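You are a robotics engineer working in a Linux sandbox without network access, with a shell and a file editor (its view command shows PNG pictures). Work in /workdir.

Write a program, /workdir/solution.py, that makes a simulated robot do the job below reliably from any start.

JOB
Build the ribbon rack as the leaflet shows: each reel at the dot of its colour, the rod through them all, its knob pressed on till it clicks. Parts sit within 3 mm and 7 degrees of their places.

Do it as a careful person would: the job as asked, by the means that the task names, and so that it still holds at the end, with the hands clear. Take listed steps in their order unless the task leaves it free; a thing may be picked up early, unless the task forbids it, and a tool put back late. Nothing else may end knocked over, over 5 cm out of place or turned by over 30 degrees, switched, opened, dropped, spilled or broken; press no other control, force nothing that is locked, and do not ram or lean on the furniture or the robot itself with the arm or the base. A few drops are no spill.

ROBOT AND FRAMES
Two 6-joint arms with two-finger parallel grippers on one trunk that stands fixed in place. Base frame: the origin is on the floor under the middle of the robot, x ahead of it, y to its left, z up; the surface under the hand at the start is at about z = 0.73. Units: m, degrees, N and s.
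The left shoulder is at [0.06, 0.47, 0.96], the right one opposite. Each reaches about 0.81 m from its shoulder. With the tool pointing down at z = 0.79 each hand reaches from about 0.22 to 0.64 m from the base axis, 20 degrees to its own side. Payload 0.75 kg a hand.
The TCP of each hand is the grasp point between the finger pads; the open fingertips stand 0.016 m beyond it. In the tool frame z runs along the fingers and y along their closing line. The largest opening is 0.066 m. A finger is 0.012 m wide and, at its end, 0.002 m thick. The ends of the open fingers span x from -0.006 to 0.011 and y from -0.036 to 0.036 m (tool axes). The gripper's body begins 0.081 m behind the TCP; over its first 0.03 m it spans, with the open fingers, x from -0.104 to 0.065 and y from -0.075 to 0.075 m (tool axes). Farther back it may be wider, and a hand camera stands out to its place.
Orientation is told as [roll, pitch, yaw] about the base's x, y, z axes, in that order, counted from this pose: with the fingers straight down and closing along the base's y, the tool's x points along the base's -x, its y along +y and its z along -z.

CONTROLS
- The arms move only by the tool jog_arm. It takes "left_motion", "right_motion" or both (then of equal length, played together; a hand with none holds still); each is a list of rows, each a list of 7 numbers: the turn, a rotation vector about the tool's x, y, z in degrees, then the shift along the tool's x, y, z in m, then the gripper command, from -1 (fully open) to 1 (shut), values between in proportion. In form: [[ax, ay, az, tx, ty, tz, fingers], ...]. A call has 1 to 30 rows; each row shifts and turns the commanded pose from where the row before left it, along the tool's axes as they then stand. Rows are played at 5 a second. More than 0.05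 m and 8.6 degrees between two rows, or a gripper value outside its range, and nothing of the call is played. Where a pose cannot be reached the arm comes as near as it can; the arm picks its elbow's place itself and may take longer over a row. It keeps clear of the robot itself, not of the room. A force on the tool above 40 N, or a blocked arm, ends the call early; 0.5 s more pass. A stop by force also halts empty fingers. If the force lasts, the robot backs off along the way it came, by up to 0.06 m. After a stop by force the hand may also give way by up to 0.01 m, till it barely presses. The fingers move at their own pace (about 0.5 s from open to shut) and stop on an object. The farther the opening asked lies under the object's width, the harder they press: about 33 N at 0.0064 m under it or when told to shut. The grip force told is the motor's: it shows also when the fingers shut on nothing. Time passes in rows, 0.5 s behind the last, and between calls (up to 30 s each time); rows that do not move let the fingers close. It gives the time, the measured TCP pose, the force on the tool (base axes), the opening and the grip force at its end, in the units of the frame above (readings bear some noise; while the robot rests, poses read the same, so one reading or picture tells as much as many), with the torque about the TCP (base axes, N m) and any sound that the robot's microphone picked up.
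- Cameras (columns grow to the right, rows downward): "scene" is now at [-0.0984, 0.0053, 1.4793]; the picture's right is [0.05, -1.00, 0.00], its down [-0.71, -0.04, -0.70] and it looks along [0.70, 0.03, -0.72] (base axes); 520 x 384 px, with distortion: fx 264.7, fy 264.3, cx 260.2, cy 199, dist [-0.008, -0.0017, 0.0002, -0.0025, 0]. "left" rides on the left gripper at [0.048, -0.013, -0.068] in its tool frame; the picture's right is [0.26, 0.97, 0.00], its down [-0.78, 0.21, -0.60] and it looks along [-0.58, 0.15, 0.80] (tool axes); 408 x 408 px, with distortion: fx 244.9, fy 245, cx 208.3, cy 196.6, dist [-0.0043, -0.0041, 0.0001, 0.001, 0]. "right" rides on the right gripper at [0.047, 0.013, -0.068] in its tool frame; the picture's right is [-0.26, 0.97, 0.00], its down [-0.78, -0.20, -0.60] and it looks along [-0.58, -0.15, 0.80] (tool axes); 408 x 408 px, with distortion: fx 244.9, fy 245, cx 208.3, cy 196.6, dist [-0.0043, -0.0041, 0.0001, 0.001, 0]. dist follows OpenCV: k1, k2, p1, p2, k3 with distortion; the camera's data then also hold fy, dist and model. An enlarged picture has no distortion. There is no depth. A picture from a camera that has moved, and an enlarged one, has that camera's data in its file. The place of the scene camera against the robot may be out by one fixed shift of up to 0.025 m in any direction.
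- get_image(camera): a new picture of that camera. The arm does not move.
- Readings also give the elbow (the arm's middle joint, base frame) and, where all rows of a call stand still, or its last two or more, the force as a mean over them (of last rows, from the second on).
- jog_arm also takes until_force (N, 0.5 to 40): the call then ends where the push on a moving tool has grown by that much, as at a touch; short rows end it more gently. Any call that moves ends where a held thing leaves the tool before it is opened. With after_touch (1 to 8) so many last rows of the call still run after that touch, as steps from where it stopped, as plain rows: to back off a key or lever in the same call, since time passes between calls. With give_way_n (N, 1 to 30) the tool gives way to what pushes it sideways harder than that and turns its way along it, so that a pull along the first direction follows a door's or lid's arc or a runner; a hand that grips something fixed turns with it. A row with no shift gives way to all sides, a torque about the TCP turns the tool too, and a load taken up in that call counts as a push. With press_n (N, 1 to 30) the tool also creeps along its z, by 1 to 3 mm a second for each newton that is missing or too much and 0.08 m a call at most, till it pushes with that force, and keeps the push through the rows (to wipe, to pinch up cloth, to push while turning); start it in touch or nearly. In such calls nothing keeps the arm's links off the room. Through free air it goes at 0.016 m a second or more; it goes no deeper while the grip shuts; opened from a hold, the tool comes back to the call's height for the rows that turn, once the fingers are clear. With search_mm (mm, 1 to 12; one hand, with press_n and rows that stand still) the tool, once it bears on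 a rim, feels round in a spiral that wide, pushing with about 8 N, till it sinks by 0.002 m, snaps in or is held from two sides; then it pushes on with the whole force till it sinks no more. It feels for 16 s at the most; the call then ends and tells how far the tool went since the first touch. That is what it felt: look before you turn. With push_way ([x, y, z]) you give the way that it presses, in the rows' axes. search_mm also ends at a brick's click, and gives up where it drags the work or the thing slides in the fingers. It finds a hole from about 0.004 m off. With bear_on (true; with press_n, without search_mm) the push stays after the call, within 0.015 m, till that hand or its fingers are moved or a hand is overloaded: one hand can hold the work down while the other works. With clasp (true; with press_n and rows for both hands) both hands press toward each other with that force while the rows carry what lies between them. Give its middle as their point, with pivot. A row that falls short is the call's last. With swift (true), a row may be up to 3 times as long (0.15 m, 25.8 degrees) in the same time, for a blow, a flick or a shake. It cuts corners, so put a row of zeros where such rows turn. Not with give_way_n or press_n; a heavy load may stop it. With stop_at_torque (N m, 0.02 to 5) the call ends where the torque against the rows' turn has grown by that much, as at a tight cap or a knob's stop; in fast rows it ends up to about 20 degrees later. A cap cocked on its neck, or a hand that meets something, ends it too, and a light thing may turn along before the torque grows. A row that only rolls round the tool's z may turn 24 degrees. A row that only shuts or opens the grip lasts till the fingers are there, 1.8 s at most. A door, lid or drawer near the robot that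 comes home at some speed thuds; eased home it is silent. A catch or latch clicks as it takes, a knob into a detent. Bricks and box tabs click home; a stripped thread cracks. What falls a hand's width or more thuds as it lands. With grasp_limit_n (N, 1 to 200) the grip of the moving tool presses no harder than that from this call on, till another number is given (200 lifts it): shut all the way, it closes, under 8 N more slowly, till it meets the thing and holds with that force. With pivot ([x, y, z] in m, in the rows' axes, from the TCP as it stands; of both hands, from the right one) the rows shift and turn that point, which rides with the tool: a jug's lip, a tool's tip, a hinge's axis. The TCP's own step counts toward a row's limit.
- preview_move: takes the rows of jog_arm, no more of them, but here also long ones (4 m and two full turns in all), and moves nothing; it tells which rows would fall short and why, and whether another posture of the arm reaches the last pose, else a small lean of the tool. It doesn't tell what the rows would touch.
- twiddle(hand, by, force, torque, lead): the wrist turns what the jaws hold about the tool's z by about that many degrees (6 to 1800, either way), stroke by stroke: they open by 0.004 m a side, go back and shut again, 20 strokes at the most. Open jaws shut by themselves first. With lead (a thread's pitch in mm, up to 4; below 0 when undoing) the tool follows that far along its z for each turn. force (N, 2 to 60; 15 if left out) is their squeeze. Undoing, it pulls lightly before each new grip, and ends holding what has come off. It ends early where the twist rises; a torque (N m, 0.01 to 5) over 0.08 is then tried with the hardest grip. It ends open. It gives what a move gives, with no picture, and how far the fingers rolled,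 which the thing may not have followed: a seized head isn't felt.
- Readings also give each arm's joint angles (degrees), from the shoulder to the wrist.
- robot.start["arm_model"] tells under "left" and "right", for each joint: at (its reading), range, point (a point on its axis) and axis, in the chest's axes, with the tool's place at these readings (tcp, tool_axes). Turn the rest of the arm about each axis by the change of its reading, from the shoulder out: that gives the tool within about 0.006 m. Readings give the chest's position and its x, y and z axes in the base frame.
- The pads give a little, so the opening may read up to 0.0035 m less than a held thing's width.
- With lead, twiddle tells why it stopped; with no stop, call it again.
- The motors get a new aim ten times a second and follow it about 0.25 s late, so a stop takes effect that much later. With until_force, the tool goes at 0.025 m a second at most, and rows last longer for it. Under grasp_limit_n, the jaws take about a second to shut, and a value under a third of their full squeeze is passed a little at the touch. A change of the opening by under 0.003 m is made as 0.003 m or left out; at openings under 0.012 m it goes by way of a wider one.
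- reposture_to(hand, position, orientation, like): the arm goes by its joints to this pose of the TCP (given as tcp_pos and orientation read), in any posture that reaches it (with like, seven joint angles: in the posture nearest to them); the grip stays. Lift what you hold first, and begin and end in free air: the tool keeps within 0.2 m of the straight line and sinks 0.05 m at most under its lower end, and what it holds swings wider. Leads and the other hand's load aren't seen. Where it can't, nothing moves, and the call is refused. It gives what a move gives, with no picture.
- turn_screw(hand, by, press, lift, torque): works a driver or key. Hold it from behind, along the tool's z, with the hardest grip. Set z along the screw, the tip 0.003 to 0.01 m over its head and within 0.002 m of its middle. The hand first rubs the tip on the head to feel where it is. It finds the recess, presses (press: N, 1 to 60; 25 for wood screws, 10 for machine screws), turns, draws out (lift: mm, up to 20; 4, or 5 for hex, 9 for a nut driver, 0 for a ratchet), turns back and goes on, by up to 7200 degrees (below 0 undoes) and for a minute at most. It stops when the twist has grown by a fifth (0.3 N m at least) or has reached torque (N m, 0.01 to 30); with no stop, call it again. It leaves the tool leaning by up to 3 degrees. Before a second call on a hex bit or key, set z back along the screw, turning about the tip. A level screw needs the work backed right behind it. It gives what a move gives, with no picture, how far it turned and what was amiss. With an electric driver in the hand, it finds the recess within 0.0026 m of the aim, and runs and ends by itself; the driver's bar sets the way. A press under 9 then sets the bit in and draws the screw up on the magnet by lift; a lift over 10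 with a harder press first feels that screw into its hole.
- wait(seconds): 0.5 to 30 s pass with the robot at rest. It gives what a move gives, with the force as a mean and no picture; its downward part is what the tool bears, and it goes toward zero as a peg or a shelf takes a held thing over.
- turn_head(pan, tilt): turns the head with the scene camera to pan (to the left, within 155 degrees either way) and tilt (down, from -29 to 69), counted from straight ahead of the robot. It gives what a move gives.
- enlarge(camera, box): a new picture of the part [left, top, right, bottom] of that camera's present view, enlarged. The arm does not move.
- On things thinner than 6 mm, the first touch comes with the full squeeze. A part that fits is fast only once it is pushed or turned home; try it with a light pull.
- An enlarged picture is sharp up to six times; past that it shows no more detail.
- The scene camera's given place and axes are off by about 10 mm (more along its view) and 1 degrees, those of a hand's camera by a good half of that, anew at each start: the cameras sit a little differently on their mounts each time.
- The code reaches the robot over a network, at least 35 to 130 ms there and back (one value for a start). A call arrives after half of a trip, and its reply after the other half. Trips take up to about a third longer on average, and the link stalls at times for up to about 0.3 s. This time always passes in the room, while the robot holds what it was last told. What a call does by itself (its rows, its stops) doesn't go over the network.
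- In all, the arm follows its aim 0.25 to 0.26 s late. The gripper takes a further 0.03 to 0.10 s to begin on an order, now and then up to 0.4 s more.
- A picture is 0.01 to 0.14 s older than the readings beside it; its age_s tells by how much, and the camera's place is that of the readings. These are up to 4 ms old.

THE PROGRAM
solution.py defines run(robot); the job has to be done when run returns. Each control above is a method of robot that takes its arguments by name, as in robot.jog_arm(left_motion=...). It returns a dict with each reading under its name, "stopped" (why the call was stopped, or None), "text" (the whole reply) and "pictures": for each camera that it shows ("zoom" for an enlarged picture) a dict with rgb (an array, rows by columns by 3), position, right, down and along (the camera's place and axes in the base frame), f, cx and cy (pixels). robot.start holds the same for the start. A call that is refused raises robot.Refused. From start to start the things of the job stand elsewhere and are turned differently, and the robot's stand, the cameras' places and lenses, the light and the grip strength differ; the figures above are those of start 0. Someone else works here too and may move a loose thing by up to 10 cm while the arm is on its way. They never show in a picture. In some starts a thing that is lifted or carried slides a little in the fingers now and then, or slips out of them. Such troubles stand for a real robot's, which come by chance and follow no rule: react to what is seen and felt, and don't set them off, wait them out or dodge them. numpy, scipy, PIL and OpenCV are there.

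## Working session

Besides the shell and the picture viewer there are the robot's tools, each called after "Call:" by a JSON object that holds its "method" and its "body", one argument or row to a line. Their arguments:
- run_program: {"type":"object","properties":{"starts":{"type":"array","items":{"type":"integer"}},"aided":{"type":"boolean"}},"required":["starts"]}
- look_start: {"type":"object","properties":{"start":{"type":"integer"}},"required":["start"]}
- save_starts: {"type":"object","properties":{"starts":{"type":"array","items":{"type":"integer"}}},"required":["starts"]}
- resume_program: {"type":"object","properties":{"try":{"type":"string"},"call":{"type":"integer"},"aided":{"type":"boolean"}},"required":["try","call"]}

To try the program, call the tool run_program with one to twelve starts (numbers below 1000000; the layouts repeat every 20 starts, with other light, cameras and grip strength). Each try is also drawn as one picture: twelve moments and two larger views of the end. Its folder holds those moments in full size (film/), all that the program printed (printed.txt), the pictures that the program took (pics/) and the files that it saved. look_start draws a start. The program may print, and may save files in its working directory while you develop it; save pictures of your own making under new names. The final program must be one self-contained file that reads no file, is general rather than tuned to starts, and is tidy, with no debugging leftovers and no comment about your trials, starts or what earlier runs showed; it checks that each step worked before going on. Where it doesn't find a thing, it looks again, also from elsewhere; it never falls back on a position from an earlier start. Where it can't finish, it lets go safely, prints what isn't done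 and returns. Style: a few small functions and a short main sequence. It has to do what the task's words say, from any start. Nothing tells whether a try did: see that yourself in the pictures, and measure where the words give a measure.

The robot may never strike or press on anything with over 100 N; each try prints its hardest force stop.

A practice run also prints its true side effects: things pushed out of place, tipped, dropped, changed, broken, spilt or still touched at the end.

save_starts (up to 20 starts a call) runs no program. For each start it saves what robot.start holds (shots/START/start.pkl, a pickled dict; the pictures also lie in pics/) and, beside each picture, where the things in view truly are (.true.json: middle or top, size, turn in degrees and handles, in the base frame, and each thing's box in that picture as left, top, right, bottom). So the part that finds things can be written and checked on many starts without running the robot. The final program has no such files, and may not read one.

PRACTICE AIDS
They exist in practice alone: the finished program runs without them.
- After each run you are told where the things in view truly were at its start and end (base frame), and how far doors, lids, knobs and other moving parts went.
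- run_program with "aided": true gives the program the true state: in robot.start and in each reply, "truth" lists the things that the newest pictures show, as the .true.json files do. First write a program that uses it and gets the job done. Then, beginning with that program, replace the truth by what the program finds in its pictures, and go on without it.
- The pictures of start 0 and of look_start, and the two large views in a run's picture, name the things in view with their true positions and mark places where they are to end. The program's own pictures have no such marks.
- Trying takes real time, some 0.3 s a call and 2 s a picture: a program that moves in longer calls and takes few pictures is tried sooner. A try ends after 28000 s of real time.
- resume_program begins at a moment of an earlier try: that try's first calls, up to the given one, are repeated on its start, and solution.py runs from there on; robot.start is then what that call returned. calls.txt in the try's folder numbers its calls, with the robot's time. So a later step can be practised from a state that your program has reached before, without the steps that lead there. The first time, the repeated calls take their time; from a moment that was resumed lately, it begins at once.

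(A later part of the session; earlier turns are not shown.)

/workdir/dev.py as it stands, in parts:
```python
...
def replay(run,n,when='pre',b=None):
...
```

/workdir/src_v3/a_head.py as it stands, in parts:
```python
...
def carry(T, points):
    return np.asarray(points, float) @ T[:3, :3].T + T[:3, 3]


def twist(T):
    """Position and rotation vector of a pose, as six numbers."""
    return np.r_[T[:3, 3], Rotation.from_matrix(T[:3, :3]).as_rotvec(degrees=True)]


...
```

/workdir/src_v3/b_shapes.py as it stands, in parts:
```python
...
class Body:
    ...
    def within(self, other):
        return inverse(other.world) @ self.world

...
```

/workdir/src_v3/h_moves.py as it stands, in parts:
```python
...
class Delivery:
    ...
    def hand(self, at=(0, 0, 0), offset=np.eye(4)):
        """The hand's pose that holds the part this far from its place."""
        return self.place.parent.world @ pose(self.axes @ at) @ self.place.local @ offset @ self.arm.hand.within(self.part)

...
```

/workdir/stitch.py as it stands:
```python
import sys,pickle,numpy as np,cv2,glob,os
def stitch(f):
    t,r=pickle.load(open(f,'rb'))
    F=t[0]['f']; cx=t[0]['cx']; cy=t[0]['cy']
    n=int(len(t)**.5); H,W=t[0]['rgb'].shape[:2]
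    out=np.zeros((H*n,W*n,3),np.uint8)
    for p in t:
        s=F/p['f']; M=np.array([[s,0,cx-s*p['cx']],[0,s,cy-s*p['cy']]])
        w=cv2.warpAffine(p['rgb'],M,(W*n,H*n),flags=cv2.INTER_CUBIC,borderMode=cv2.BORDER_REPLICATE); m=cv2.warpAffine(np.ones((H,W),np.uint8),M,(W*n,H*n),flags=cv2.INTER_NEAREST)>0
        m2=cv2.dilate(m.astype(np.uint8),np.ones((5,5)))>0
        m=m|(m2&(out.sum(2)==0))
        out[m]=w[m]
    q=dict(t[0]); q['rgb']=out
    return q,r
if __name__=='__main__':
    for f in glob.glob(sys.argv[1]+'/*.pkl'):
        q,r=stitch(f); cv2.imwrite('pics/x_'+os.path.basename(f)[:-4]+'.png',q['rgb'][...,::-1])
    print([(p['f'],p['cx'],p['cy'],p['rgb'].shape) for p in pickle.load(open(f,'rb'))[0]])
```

View /workdir/runs/033_start81/film.png

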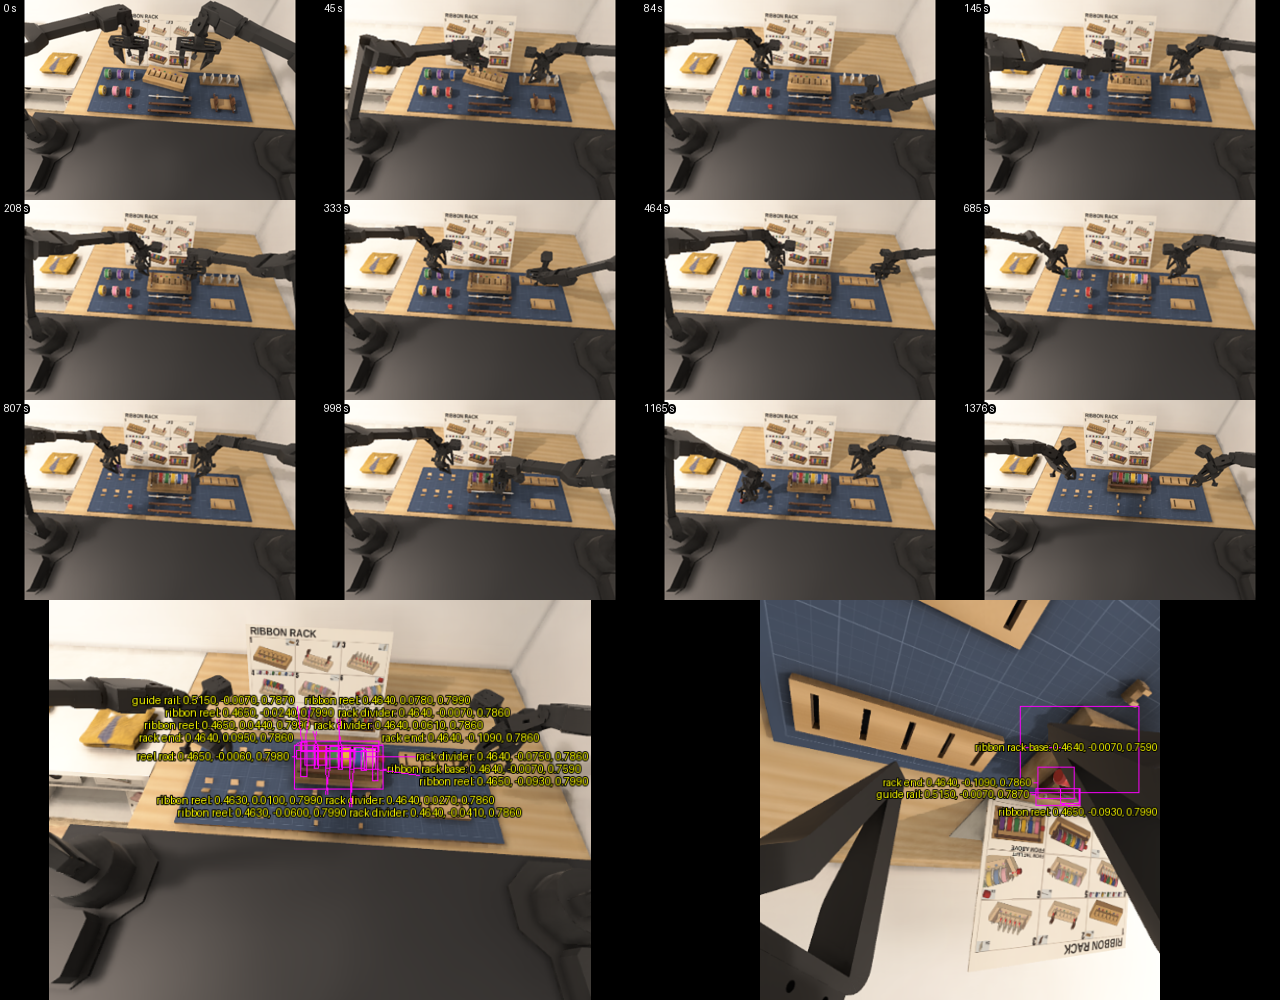

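```bash
cd /workdir && grep -n "plan.*rod" runs/033_start81/log.txt | head -1; awk '/^plan.*rod/{p=1} p{print} /^plan.*knob/{exit}' runs/033_start81/log.txt | cut -c1-200 | head -80
```

```text
205:plan c652 1021s rod cost 7.7 right tilt 0 across 7 at [ 0.0 32.8 14.0] -> mat [-50.4  -0.5  16.0   0.0   0.0 180.0]
plan c652 1021s rod cost 7.7 right tilt 0 across 7 at [ 0.0 32.8 14.0] -> mat [-50.4  -0.5  16.0   0.0   0.0 180.0]
  s148 c655 grasp l 0.92 | hand 0.7/0.1 | base 0.2/0.0 (0.99 100)
  s149 c656 grasp r 0.81 | hand 0.9/0.1 | rod 0.3/0.1 (0.65 104) | base 0.2/0.1 (0.97 86)
  s150 c658 grasp r 0.76 | hand 0.4/0.2 | rod 0.1/0.0 (0.54 120) | base 0.1/0.0 (0.93 90)
grasp c664 1036s rod open 6.8 grip err [-0.4  0.2  0.4 -0.1 -0.1 -0.1]
  s151 c665 take r 0.78 | hand 0.3/0.1 | rod 0.6/0.3 (0.57 106) | base 0.1/0.1 (0.73 66)
  s152 c672 attempt r 0.90 | hand 1.3/0.6 | grasp 0.8/0.8 (0.71 319) | base 0.2/0.1 (0.95 301) miss [ 1.4  1.7 47.1  0.4 -0.2  0.3]
  s153 c675 lower_on_mat r 0.91 | hand 0.8/0.4 | grasp 0.9/0.5 (0.91 103) | base 0.2/0.0 (1.00 118) miss [ 0.0  1.0 15.5 -0.5  0.5  0.1]
  s154 c679 lower_on_mat r 0.89 | hand 0.5/0.1 | grasp 0.4/1.4 (0.78 103) | base 0.3/0.0 (1.00 123) miss [ 2.3  1.4  3.9 -1.6  0.6 -0.2]
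  s155 c683 attempt r 0.89 | hand 0.6/0.1 | grasp 1.7/0.9 (0.70 313) | base 0.4/0.0 (0.98 190) miss [-2.2 -1.5 37.6  1.3 -0.5 -0.1]
  s156 c686 lower_on_mat r 0.90 | hand 0.8/0.0 | grasp 0.4/0.8 (0.85 103) | base 0.1/0.0 (1.00 114) miss [ 0.2  1.0 16.0 -0.7  0.1 -0.1]
  s157 c691 lower_on_mat r 0.89 | hand 0.4/0.1 | grasp 0.6/1.5 (0.81 103) | base 0.3/0.0 (1.00 123) miss [ 0.3  0.2  3.4 -1.5 -0.0 -0.2]
  s158 c695 attempt r 0.89 | hand 0.3/0.2 | grasp 1.5/1.0 (0.68 318) | base 0.3/0.0 (0.98 198) miss [-1.2 -2.5 38.1  1.1 -0.5  0.4]
  s159 c698 lower_on_mat r 0.90 | hand 0.5/0.1 | grasp 0.5/0.6 (0.84 101) | base 0.2/0.0 (1.00 118) miss [-0.7  0.9 15.1 -0.8  0.4  0.4]
  s160 c704 lower_on_mat r 0.89 | hand 0.5/0.1 | grasp 0.5/0.9 (0.79 102) | base 0.3/0.0 (1.00 123) miss [ 0.9  1.0  2.7 -1.2  0.0 -0.3]
  s161 c708 attempt r 0.89 | hand 0.2/0.2 | grasp 0.9/1.7 (0.68 314) | base 0.3/0.0 (0.99 190) miss [-0.8 -0.8 39.2  2.0 -0.3  0.3]
  s162 c711 lower_on_mat r 0.91 | hand 0.1/0.1 | grasp 0.3/0.5 (0.86 100) | base 0.2/0.0 (1.00 116) miss [-0.2  0.4 15.6 -0.4  0.3  0.2]
  s163 c716 lower_on_mat r 0.90 | hand 0.3/0.1 | grasp 1.2/1.4 (0.82 98) | base 0.3/0.0 (1.00 126) miss [ 0.8  0.6  3.4 -1.6  0.2  0.0]
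!! put c717 1138s Stuck the rod would not go into its place
  s164 c724 attempt r 0.91 | hand 1.2/0.4 | grasp 2.0/1.6 (0.82 349) | base 0.1/0.2 (0.00 0) miss [-0.2  3.7 43.7  0.7 -0.8  0.2]
  s165 c727 lower_on_mat r 0.88 | hand 0.3/0.0 | grasp 0.3/0.1 (0.94 175) | base 0.3/0.1 (1.00 2) miss [-1.3  3.9 15.0 -0.6 -0.1 -0.3]
  s166 c732 lower_on_mat r 0.88 | hand 0.2/0.1 | grasp 1.0/0.3 (0.96 179) | base 0.1/0.0 (1.00 12) miss [-0.4  1.8 -0.0 -0.2  0.1  0.4]
  s167 c736 put r 0.89 | hand 0.6/0.2 | rod 2.7/1.3 (0.96 211) | base 0.0/0.0 (1.00 24)
put c736 1165s [('rod', array([ 2.2, -3.0, -1.6, -1.4,  0.0,  1.1]))] base [49.5  6.6 -0.3]
set_aside c736 1165s ok
plan c736 1166s rod cost 6.8 right tilt 0 across 7 at [ 0.0 32.8 14.0] -> mat [-50.4  -0.5  16.0   0.0   0.0 180.0]
  s168 c738 grasp l 0.91 | hand 0.3/0.0 | base 0.3/0.1 (0.99 105)
  s169 c739 grasp r 0.99 | hand 0.4/0.1 | rod 0.1/0.1 (0.96 117) | base 0.0/0.0 (0.00 0)
  s170 c741 grasp r 0.97 | hand 0.3/0.1 | rod 0.8/0.4 (0.92 137) | base 0.0/0.0 (0.00 0)
grasp c747 1177s rod open 6.4 grip err [ 0.4 -0.3  0.3  0.2  0.0 -0.2]
  s171 c748 take r 0.97 | hand 0.1/0.1 | rod 1.0/0.1 (0.92 105) | base 0.0/0.0 (0.00 0)
   TEXT 751 stopped in row 4 (right hand): the held thing left the tool; the commanded pose is now the measured one
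!! put c751 1190s Missing rod
  s172 c754 locate_part r 0.90 | hand 0.5/0.0
  s173 c758 locate_part l 0.85 | hand 1.1/0.1
  s174 c762 locate_part l 0.92 | hand 0.6/0.1
  s175 confirm 1213s True (0.76 555) mat [  -0.3 -307.2    7.6 -177.7   -6.8   16.6] [ 410.0 -319.7  746.6]
locate_part c762 1213s rod mat [  -0.3 -307.2    7.6 -177.7   -6.8   16.6] world middle [ 410.0 -319.7  746.6]
plan c762 1214s rod cost 7.0 right tilt 0 across 7 at [ 0.0 32.8 14.0] -> mat [-50.4  -0.5  16.0   0.0   0.0 180.0]
  s176 c765 grasp l 0.91 | hand 0.8/0.1 | base 0.0/0.0 (0.99 108)
  s177 c766 grasp r 0.99 | hand 1.3/0.3 | rod 0.3/0.1 (0.98 123) | base 0.0/0.0 (0.00 0)
  s178 c768 grasp r 0.99 | hand 0.6/0.2 | rod 1.0/0.2 (0.97 134) | base 0.0/0.0 (0.00 0)
grasp c771 1232s rod open 6.4 grip err [ 0.1  2.2 -0.2 -0.4  0.1  0.6]
  s179 c772 take r 0.95 | hand 0.3/0.0 | rod 2.5/0.3 (0.88 108) | base 0.0/0.0 (0.00 0)
  s180 c778 attempt r 0.90 | hand 1.1/0.5 | grasp 0.8/0.9 (0.75 283) | base 0.2/0.0 (0.93 227) miss [ 4.4 -1.3 39.8  1.7  0.3 -0.7]
  s181 c781 lower_on_mat r 0.91 | hand 0.5/0.4 | grasp 0.7/0.3 (0.83 95) | base 0.2/0.0 (1.00 120) miss [ 0.9 -1.2 11.3  0.6  0.8 -0.4]
  s182 c787 lower_on_mat r 0.91 | hand 0.3/0.1 | grasp 0.3/0.5 (0.82 97) | base 0.3/0.0 (1.00 128) miss [ 0.1 -0.9 -1.0  0.6 -0.4 -0.2]
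  s183 c791 put r 0.94 | hand 0.3/0.2 | rod 1.1/0.1 (0.90 125) | base 0.3/0.0 (1.00 137)
put c791 1265s [('rod', array([ 0.0,  0.1, -0.3,  0.5, -0.3, -0.1]))] base [49.6  7.1 -0.2]
plan c791 1265s rod cost 3.1 left tilt 18 across 22 at [  -0.0 -115.1    9.4] -> base [  0.0   1.0  59.0   0.0   0.0 180.0]
  s184 c795 grasp r 0.85 | hand 0.8/0.1 | base 0.5/0.0 (0.97 115)
  s185 c796 grasp l 0.86 | hand 1.2/0.3 | rod 1.3/0.5 (0.92 93) | base 0.4/0.0 (0.92 106)
  s186 c798 grasp l 0.92 | hand 0.4/0.1 | rod 0.5/0.2 (0.98 81) | base 0.3/0.0 (0.98 88)
grasp c803 1285s rod open 20.8 grip err [-0.5  0.9 -0.2  0.1 -0.2 -0.1]
  s187 c804 take l 0.91 | hand 0.2/0.1 | rod 0.9/0.3 (0.94 67) | base 0.2/0.0 (1.00 71)
  s188 c810 attempt l 0.86 | hand 0.8/0.3 | grasp 1.3/0.4 (0.74 329) | base 0.2/0.0 (1.00 31) miss [   0.3 -260.3   17.4    0.8   -0.2    0.4]
  s189 c812 thread_rod r 0.88 | hand 1.2/0.2
  s190 c816 thread_rod l 0.87 | hand 0.5/0.1 | grasp 0.4/0.2 (0.75 302) | base 0.1/0.0 (0.99 208) miss [   0.1 -233.6    2.2    0.8   -0.4    0.2]
  s191 c822 thread_rod l 0.86 | hand 0.6/0.1 | grasp 0.2/0.2 (0.75 295) | base 0.0/0.0 (0.98 220) miss [   1.8 -229.5    1.8   -0.0   -0.5    0.1]
  s192 c826 thread_rod l 0.81 | hand 0.3/0.1 | grasp 0.3/0.1 (0.74 291) | base 0.1/0.1 (0.98 246) miss [   0.4 -216.5    1.5    0.2    0.0   -0.2]
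  s193 c830 thread_rod l 0.82 | hand 0.3/0.1 | grasp 0.3/0.2 (0.79 304) | base 0.1/0.1 (0.97 261) miss [  -1.1 -184.1    1.0   -0.4   -0.0    0.0]
  s194 c832 thread_rod r 0.83 | hand 1.0/0.1
  s195 c836 thread_rod l 0.79 | hand 0.3/0.1 | grasp 0.3/0.5 (0.77 244) | base 0.1/0.0 (0.97 246) miss [  -0.3 -148.6    1.4    0.4    0.2   -0.2]
  s196 c840 thread_rod l 0.78 | hand 0.1/0.1 | grasp 0.1/0.3 (0.77 226) | base 0.0/0.0 (0.97 236) miss [  -0.8 -116.4    0.4   -0.3    0.1    0.5]
  s197 c844 thread_rod l 0.78 | hand 0.1/0.0 | grasp 0.1/0.6 (0.74 186) | base 0.0/0.0 (0.97 258) miss [  0.1 -82.1   1.1   0.5   0.1  -0.2]
  s198 c848 thread_rod l 0.77 | hand 0.5/0.1 | grasp 0.3/0.6 (0.74 129) | base 0.0/0.0 (0.97 312) miss [  0.6 -47.3   2.0   0.3   0.1  -0.3]
  s199 c852 thread_rod l 0.77 | hand 0.5/0.1 | grasp 0.1/0.6 (0.73 64) | base 0.0/0.0 (0.98 346) miss [  0.8 -13.8   1.7   0.5   0.1  -0.1]
  s200 c855 thread_rod l 0.67 | hand 0.2/0.1 | grasp 0.2/0.2 (0.79 19) | base 0.2/0.0 (0.99 235) miss [-0.4  1.6  0.1 -0.4 -0.3 -0.1]
  s201 c859 put l 0.72 | hand 0.5/0.1 | rod 1.8/0.7 (0.90 20) | base 0.2/0.0 (0.99 275)
put c859 1431s [('rod', array([-1.2,  0.1, -0.3,  0.3, -0.3, -0.0]))] base [49.5  6.8 -0.1]
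  s202 c864 inspect r 0.89 | hand 0.8/0.1 | base 0.3/0.1 (0.96 112)
  s203 c867 inspect l 0.85 | hand 1.2/0.1 | base 0.1/0.0 (0.96 465) | rod 0.9/0.2 (0.78 60)
inspect c867 1440s ok
work c867 1440s ok
plan c867 1441s knob cost 15.6 left tilt 40 across 22 at [-0.0  7.2 11.8] -> mat [-105.0  370.0   11.1   90.0    0.0    0.0]
```

```bash
cd /workdir && cat mont.py; python3 mont.py pics/m1.png 1 1 runs/033_start81/s154* runs/033_start81/s163* runs/033_start81/s182*
```

```text
import sys
from PIL import Image
out=sys.argv[1]; cols=int(sys.argv[2]); sc=float(sys.argv[3]); fs=sys.argv[4:]
ims=[Image.open(f).convert('RGB') for f in fs]
ims=[i.resize((int(i.width*sc),int(i.height*sc)),Image.LANCZOS) for i in ims]
w=max(i.width for i in ims);h=max(i.height for i in ims)
rows=(len(ims)+cols-1)//cols
M=Image.new('RGB',(w*cols,h*rows))
for k,i in enumerate(ims): M.paste(i,((k%cols)*w,(k//cols)*h))
M.save(out)
```

View /workdir/pics/m1.png

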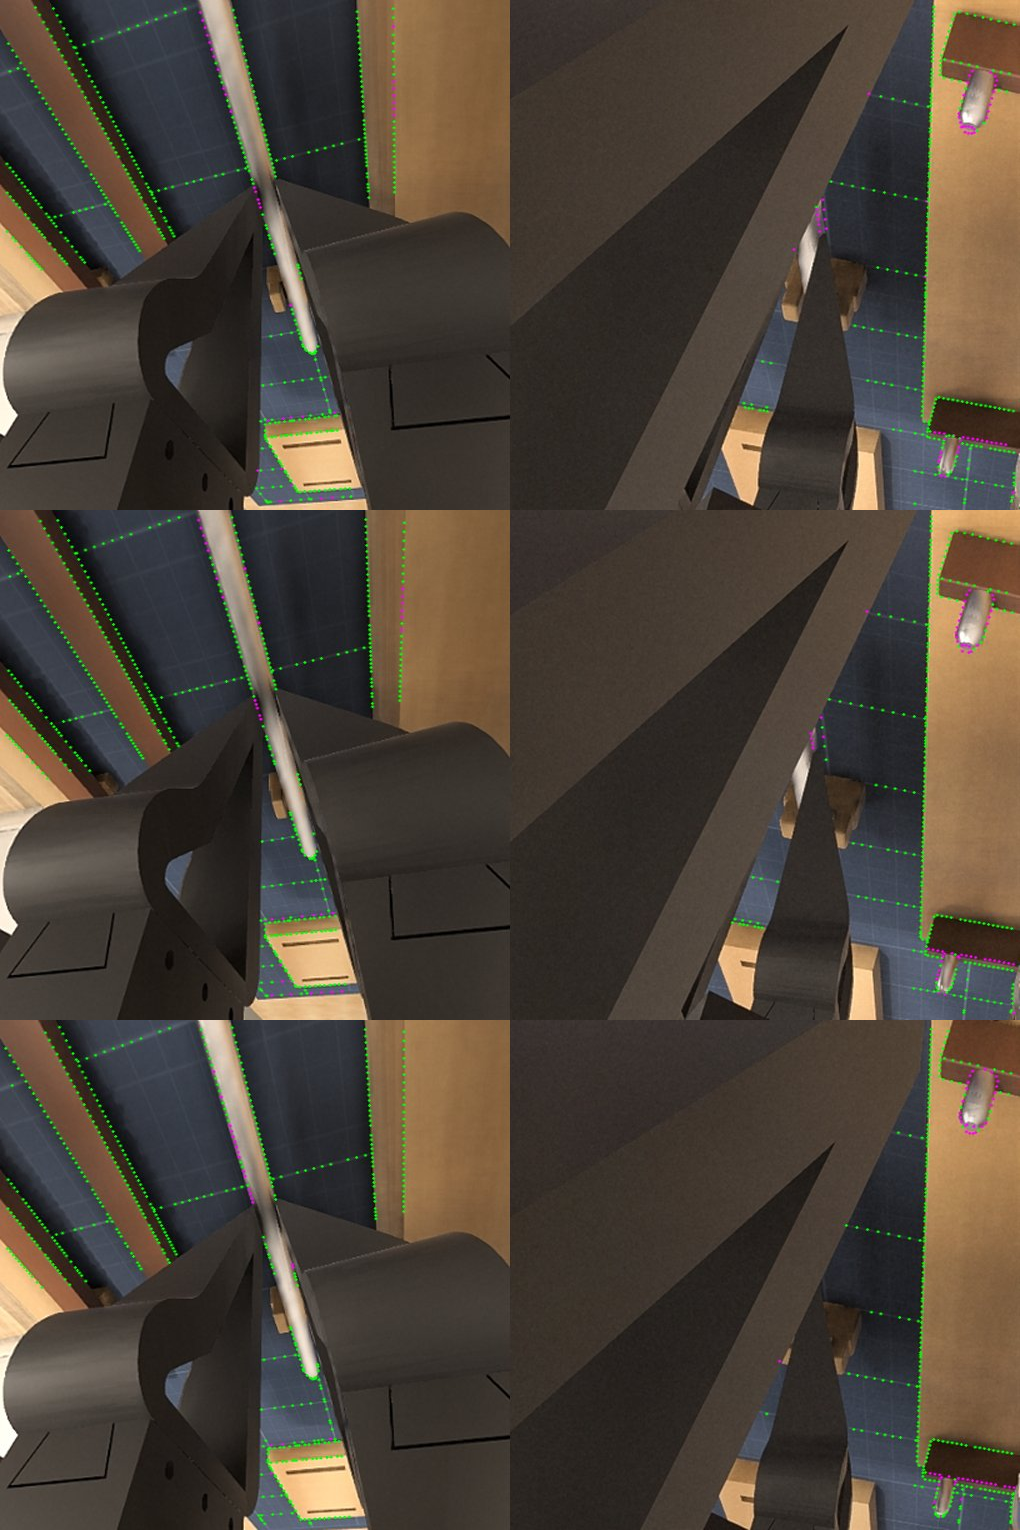

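```bash
cd /workdir && cat > t32.py <<'E'
from dev import *
b=None
for n in (151,152,153,154,155,156,157,160,163,179,181,182):
    b,arm,free,s=replay('033',n,'post',b)
    h=arm.hand.within(b.kit.mat); r=b.kit.rod.within(b.kit.mat)
    print(n,'tip',carry(h,(2.8,0,16)),'rod in hand',twist(b.kit.rod.within(arm.hand)),'rod at cradles',carry(r,(0,73,0)),carry(r,(0,-73,0)))
E
python3 t32.py
```

```text
151 tip [-49.35  29.69  13.84] rod in hand [  33.26   -0.05   13.14  110.84 -110.15   29.21] rod at cradles [-50.3   72.24  16.22] [-51.09 -73.76  16.56]
152 tip [-48.84 -29.01  61.29] rod in hand [  32.99    0.16   14.31 -127.34  126.76   -0.57] rod at cradles [-48.58 -71.82  63.5 ] [-49.37  74.18  62.6 ]
153 tip [-50.48 -30.04  28.49] rod in hand [  33.34    0.27   13.21  127.45 -126.91    0.2 ] rod at cradles [-50.3  -72.52  30.9 ] [-50.45  73.48  32.19]
154 tip [-48.51 -30.13  16.57] rod in hand [  33.88    0.5    12.73  126.7  -126.     -1.12] rod at cradles [-48.33 -72.03  17.91] [-47.82  73.92  21.92]
155 tip [-52.75 -32.03  53.25] rod in hand [  32.84    0.32   14.67  127.33 -126.44   -0.37] rod at cradles [-52.7  -74.94  55.25] [-52.45  71.02  51.98]
156 tip [-50.51 -29.5   30.22] rod in hand [  32.74    0.41   13.92  126.79 -126.05   -0.98] rod at cradles [-50.32 -72.54  31.08] [-50.12  73.45  32.92]
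157 tip [-50.46 -30.79  16.53] rod in hand [  33.25    0.55   12.43  126.19 -125.05   -2.52] rod at cradles [-50.29 -73.24  17.53] [-49.84  72.71  21.22]
160 tip [-49.92 -29.68  16.44] rod in hand [  32.89    0.49   12.62  125.92 -124.76   -3.01] rod at cradles [-49.87 -72.46  17.15] [-49.21  73.5   20.32]
163 tip [-49.9  -30.12  16.41] rod in hand [  32.87    0.48   11.99  125.64 -124.66   -3.02] rod at cradles [-49.61 -72.9   17.4 ] [-49.67  73.05  21.41]
179 tip [   4.09 -336.5     5.69] rod in hand [32.59 -0.33 14.69  7.97 -8.3  89.53] rod at cradles [   6.76 -379.66    5.63] [  -2.93 -234.06   10.6 ]
181 tip [-49.79 -32.03  27.33] rod in hand [  33.16    0.14   16.33 -126.79  126.47   -1.27] rod at cradles [-50.   -74.67  28.07] [-49.06  71.32  26.61]
182 tip [-50.39 -31.72  15.22] rod in hand [  33.11    0.07   16.85 -126.53  126.18   -1.65] rod at cradles [-50.55 -74.39  15.68] [-50.06  71.6   14.24]
```

```bash
cd /workdir && cat t31.py; grep -n "confirm\|DROP\|GAVE" runs/032_start61/log.txt | cut -c1-170 | head -60
```

```text
from t30 import *
run=sys.argv[1]; f=[f for f in finds(run) if f['n']==int(sys.argv[2])][0]
b=None; sight=[]; n=f['n']; poses=None
for k in (n-2,n-1):
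    b,*_=replay(run,k,'post',b); part=every(b)[f['part']]
    if poses is None: skin=part.skin(); poses=part.world[None]
    sight+=[Sighting(v,b.bodies) for v in b.views[1:]]
    poses=likely_poses(part,skin,sight,poses)
    print(k,[(carry(T,part.middle).round(0),round(float(sum(s.support(skin,T[None])[0] for s in sight)),2)) for T in poses])
for T in [*poses,b.kit.mat.world@f['local']]:
    part.local=inverse(part.parent.world)@T
    a=Fit(b.views,b.bodies+[part],{part:[4]*6},[part]).agreement()
    print(carry(part.world,part.middle).round(0),part.world[:3,1],'%.2f %d'%a,np.array([s.support(skin,part.world[None])[0] for s in sight]),'low',carry(part.local,part.corners)[:,2].min().round(1))
ims=[]
for s in sight:
    ims.append(s.view.rgb.astype(np.uint8)); 
for s in sight:
    ps=np.unique(skin[:,6]).astype(int); e=s.evidence[...,ps]; im=np.zeros(e.shape[:2]+(3,)); im[...,1]=np.maximum(e[...,0],0); im[...,0]=np.maximum(e[...,-1],0); im[...,2]=0.35*(e.max(2)<0)
    ims.append(cv2.resize((im*255).astype(np.uint8),None,fx=2,fy=2))
save('pics/m1.png',[cv2.resize(i,None,fx=.65,fy=.65,interpolation=cv2.INTER_AREA) for i in ims],6)
30:!! DROP end at [  16.1 -144.4  101.1] k 6 14
35:  s021 confirm 118s False (0.06 250) mat [  36.0 -258.9   44.7 -102.7  112.5  -52.9] [ 464.9 -277.4  763.8]
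39:  s025 confirm 157s True (0.03 74) mat [  63.5 -242.9    9.7  -74.2   74.2  -64.9] [ 502.2 -254.6  745.4]
44:!! GAVE UP 0 no hand can bring the end to its place
51:!! DROP end at [  45.7 -108.5  110.3] k 12 14
56:  s033 confirm 208s True (0.74 597) mat [  42.9 -109.3   42.4    6.8  124.6  123.6] [457.9 -94.4 781.2]
90:!! DROP divider at [  96.9 -198.8   90.7] k 2 17
95:  s059 confirm 371s True (0.97 194) mat [  99.7 -195.6   11.8    1.0  107.6 -143.4] [ 511.6 -233.6  758.3]
129:!! DROP divider at [ 48.2   4.6 134.0] k 19 22
134:  s085 confirm 548s False (0.12 8) mat [166.1  31.0  10.0  30.2 -41.5 158.9] [585.9   5.2 770.9]
138:  s089 confirm 589s True (0.08 100) mat [ 172.5   24.4    6.9  -28.3    0.6 -177.2] [593.0  12.2 771.5]
143:!! GAVE UP 4 no hand can bring the divider to its place
150:!! DROP divider at [  99.1 -366.3   99.8] k 6 23
155:  s097 confirm 652s True (0.86 170) mat [  99.4 -366.0   10.1    0.0   -0.5    0.1] [ 511.0 -378.1  776.1]
181:!! DROP reel at [ 93.3 157.0 105.7] k 8 20
186:  s118 confirm 791s False (0.14 7) mat [ 70.7 392.2  76.2 155.8  35.5 -66.0] [483.2 380.2 815.2]
190:  s122 confirm 826s False (0.03 355) mat [ 108.3  411.6   96.0 -142.9  -21.5 -103.2] [520.8 399.5 835.0]
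194:  s126 confirm 886s False (0.01 518) mat [101.7 429.9 103.9  33.5 -77.1   8.3] [514.2 417.9 842.9]
198:  s130 confirm 973s False (0.00 383) mat [125.3 416.0 101.4  69.9  15.8  -8.1] [537.8 403.9 840.4]
203:  s134 confirm 1002s False (0.00 445) mat [124.1 416.5 101.4 -11.2 -73.0  19.1] [536.7 404.5 840.4]
207:  s138 confirm 1034s False (0.24 25) mat [157.6   2.0  34.6  28.0 173.9 -35.4] [569.7 -10.1 773.6]
211:  s142 confirm 1089s False (0.00 66) mat [ 776.8 1122.8   41.9   90.0   -0.6   -0.6] [1189.9 1110.2  780.9]
215:  s146 confirm 1171s False (0.00 196) mat [ 776.8 1122.8   41.9   90.0   -0.6   -0.6] [1189.9 1110.2  780.9]
218:!! GAVE UP 8 the reel was not found
225:!! DROP reel at [ 59.5  51.8 140.5] k 18 24
230:  s154 confirm 1227s True (0.90 942) mat [  60.5   15.7   50.5   56.2 -102.5  -94.4] [472.6   3.8 789.5]
254:!! DROP reel at [ 87.0 252.5  83.3] k 4 12
259:  s173 confirm 1336s True (0.95 371) mat [-129.3  283.9   28.0   -9.8 -135.5   -4.1] [283.0 272.1 767.0]
283:!! DROP rod at [-78.6  -5.1  98.2] k 23 45
288:  s192 confirm 1447s True (0.87 518) mat [-74.7 -23.4  28.8 -60.7 -66.8 -80.1] [337.4 -35.3 767.8]
301:  s200 confirm 1494s True (0.97 518) mat [-77.9 -21.7  28.4  69.6  57.5 -69.7] [334.3 -33.5 767.4]
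345:!! DROP knob at [-124.3  210.5   58.3] k 0 34
350:  s236 confirm 1706s True (0.87 152) mat [-124.1  209.8   11.1    0.1  129.4    0.1] [288.2 197.9 750.1]
377:  s254 confirm 1834s False (0.48 216) mat [ 76.9  53.6  41.8 118.9  -9.8 128.2] [489.1  41.6 780.8]
381:  s258 confirm 1878s True (0.61 193) mat [ 54.7  60.4  64.3   8.2  -3.5 175.0] [466.9  48.5 803.3]
408:  s275 confirm 2051s False (0.45 273) mat [ 56.5  59.4  62.2  15.7  -3.2 174.4] [468.7  47.4 801.2]
412:  s279 confirm 2098s False (0.52 233) mat [ 54.3  60.5  64.8  14.2  -2.7 174.0] [466.5  48.5 803.8]
416:  s283 confirm 2176s False (0.37 228) mat [ 53.9  55.3  64.9  10.0  -1.5 173.2] [466.1  43.3 803.9]
420:  s287 confirm 2281s False (0.51 285) mat [ 57.2  60.0  61.5  22.5  -4.7 174.3] [469.4  48.0 800.5]
425:  s291 confirm 2328s False (0.47 196) mat [  68.6   61.3   48.4 -171.7    1.4  -15.0] [480.8  49.3 787.4]
429:  s295 confirm 2372s False (0.46 238) mat [ 55.7  61.4  63.6 130.7  -7.8 117.9] [467.9  49.4 802.6]
433:  s299 confirm 2450s False (0.50 204) mat [  65.2   53.1   53.2 -172.8    3.6  -29.2] [477.4  41.1 792.2]
437:  s303 confirm 2560s True (0.52 287) mat [ 55.4  59.1  63.4 127.2  -7.6 124.6] [467.6  47.1 802.4]
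456:!! GAVE UP 14 the rod keeps going astray
475:!! DROP rail at [ 84.9   7.9 122.9] k 12 17
480:  s328 confirm 2790s False (0.22 41) mat [  40.5   19.1   28.3 -175.5   11.8   15.4] [452.7   7.2 767.3]
484:  s332 confirm 2827s False (0.32 50) mat [  41.0   19.5   28.9 -169.7    8.9   47.0] [453.2   7.5 767.9]
488:  s336 confirm 2890s False (0.19 113) mat [ 41.2  27.6  29.4   8.2 165.0   7.2] [453.3  15.6 768.4]
492:  s340 confirm 2986s True (0.79 205) mat [  82.8    5.8   49.4  -63.4    1.4 -164.5] [494.9  -6.2 788.4]
501:  s346 confirm 3031s True (0.58 227) mat [ 85.4   2.9  47.0  69.1   6.8 155.5] [497.6  -9.1 786.0]
506:!! GAVE UP 15 no hand can bring the rail to its place
513:!! DROP rail at [-71.7   8.9  72.8] k 4 8
518:  s354 confirm 3078s True (0.15 521) mat [-69.4   8.8   6.2  -0.8 -89.2  -1.0] [342.7  -3.0 745.2]
523:!! GAVE UP 16 no hand can bring the rail to its place
```

```bash
cd /workdir && python3 t31.py 032 118 && cp pics/m1.png pics/m2.png && python3 t31.py 032 21 && python3 mont.py pics/m3.png 1 1 pics/m2.png pics/m1.png
```

```text
116 [(array([606., 380., 763.]), 0.04), (array([486., 375., 815.]), 0.01), (array([609., 387., 761.]), 0.01), (array([493., 370., 816.]), 0.01), (array([597., 380., 755.]), 0.0), (array([485., 376., 812.]), 0.0)]
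117 [(array([473., 378., 816.]), -0.0), (array([464., 391., 811.]), 0.0), (array([461., 389., 828.]), 0.0), (array([464., 394., 813.]), -0.0), (array([470., 387., 813.]), -0.02), (array([467., 382., 812.]), -0.03)]
[475. 377. 817.] [ 0.39 -0.9   0.19] 0.03 38 [ 0.    0.    0.01  0.   -0.02  0.  ] low 48.6
[464. 392. 811.] [-0.51 -0.14 -0.85] 0.25 4 [0. 0. 0. 0. 0. 0.] low 47.1
[461. 389. 828.] [-0.25  0.01  0.97] 0.00 6 [0. 0. 0. 0. 0. 0.] low 70.0
[464. 394. 813.] [-0.49  0.86 -0.14] 0.00 11 [ 0.  0.  0. -0.  0.  0.] low 44.2
[470. 387. 813.] [-0.01  0.27 -0.96] 0.00 27 [ 0.    0.    0.    0.   -0.02  0.  ] low 55.0
[467. 383. 812.] [-0.84 -0.41  0.36] 0.03 40 [ 0.    0.    0.    0.   -0.02  0.  ] low 42.9
[483. 380. 815.] [ 0.41 -0.91 -0.04] 0.17 6 [ 0.    0.    0.01  0.   -0.    0.  ] low 47.9
19 [(array([ 498., -252.,  742.]), 0.07), (array([ 454., -333.,  766.]), 0.07), (array([ 463., -314.,  758.]), 0.05), (array([ 464., -334.,  756.]), 0.05), (array([ 506., -247.,  743.]), 0.03), (array([ 446., -350.,  772.]), 0.01)]
20 [(array([ 463., -277.,  758.]), 0.42), (array([ 494., -249.,  742.]), 0.31), (array([ 456., -257.,  766.]), 0.38), (array([ 452., -265.,  771.]), 0.24), (array([ 461., -275.,  760.]), 0.25), (array([ 501., -248.,  741.]), 0.22)]
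[ 465. -277.  756.] [-0.76  0.   -0.65] 0.49 255 [ 0.03  0.06  0.04  0.18  0.11 -0.03] low -7.5
[ 495. -248.  746.] [-0.09  0.03 -1.  ] 0.11 199 [ 0.03  0.03 -0.13 -0.32 -0.14 -0.52] low 0.9
[ 456. -260.  766.] [-0.76 -0.   -0.65] 0.44 296 [ 0.03  0.06  0.03  0.2   0.11 -0.08] low 0.8
[ 451. -267.  772.] [0.77 0.   0.64] 0.44 229 [ 0.02  0.03  0.03  0.1   0.06 -0.03] low -13.4
[ 463. -274.  758.] [-0.76 -0.   -0.65] 0.41 255 [ 0.01  0.02  0.02  0.13  0.05 -0.01] low -4.0
[ 502. -251.  741.] [-0.11  0.04 -0.99] 0.64 42 [0.01 0.02 0.04 0.05 0.02 0.04] low -5.8
[ 466. -277.  763.] [-0.76  0.   -0.66] 0.10 264 [ 0.03 -0.11 -0.08 -0.17 -0.33 -0.22] low -0.7
```

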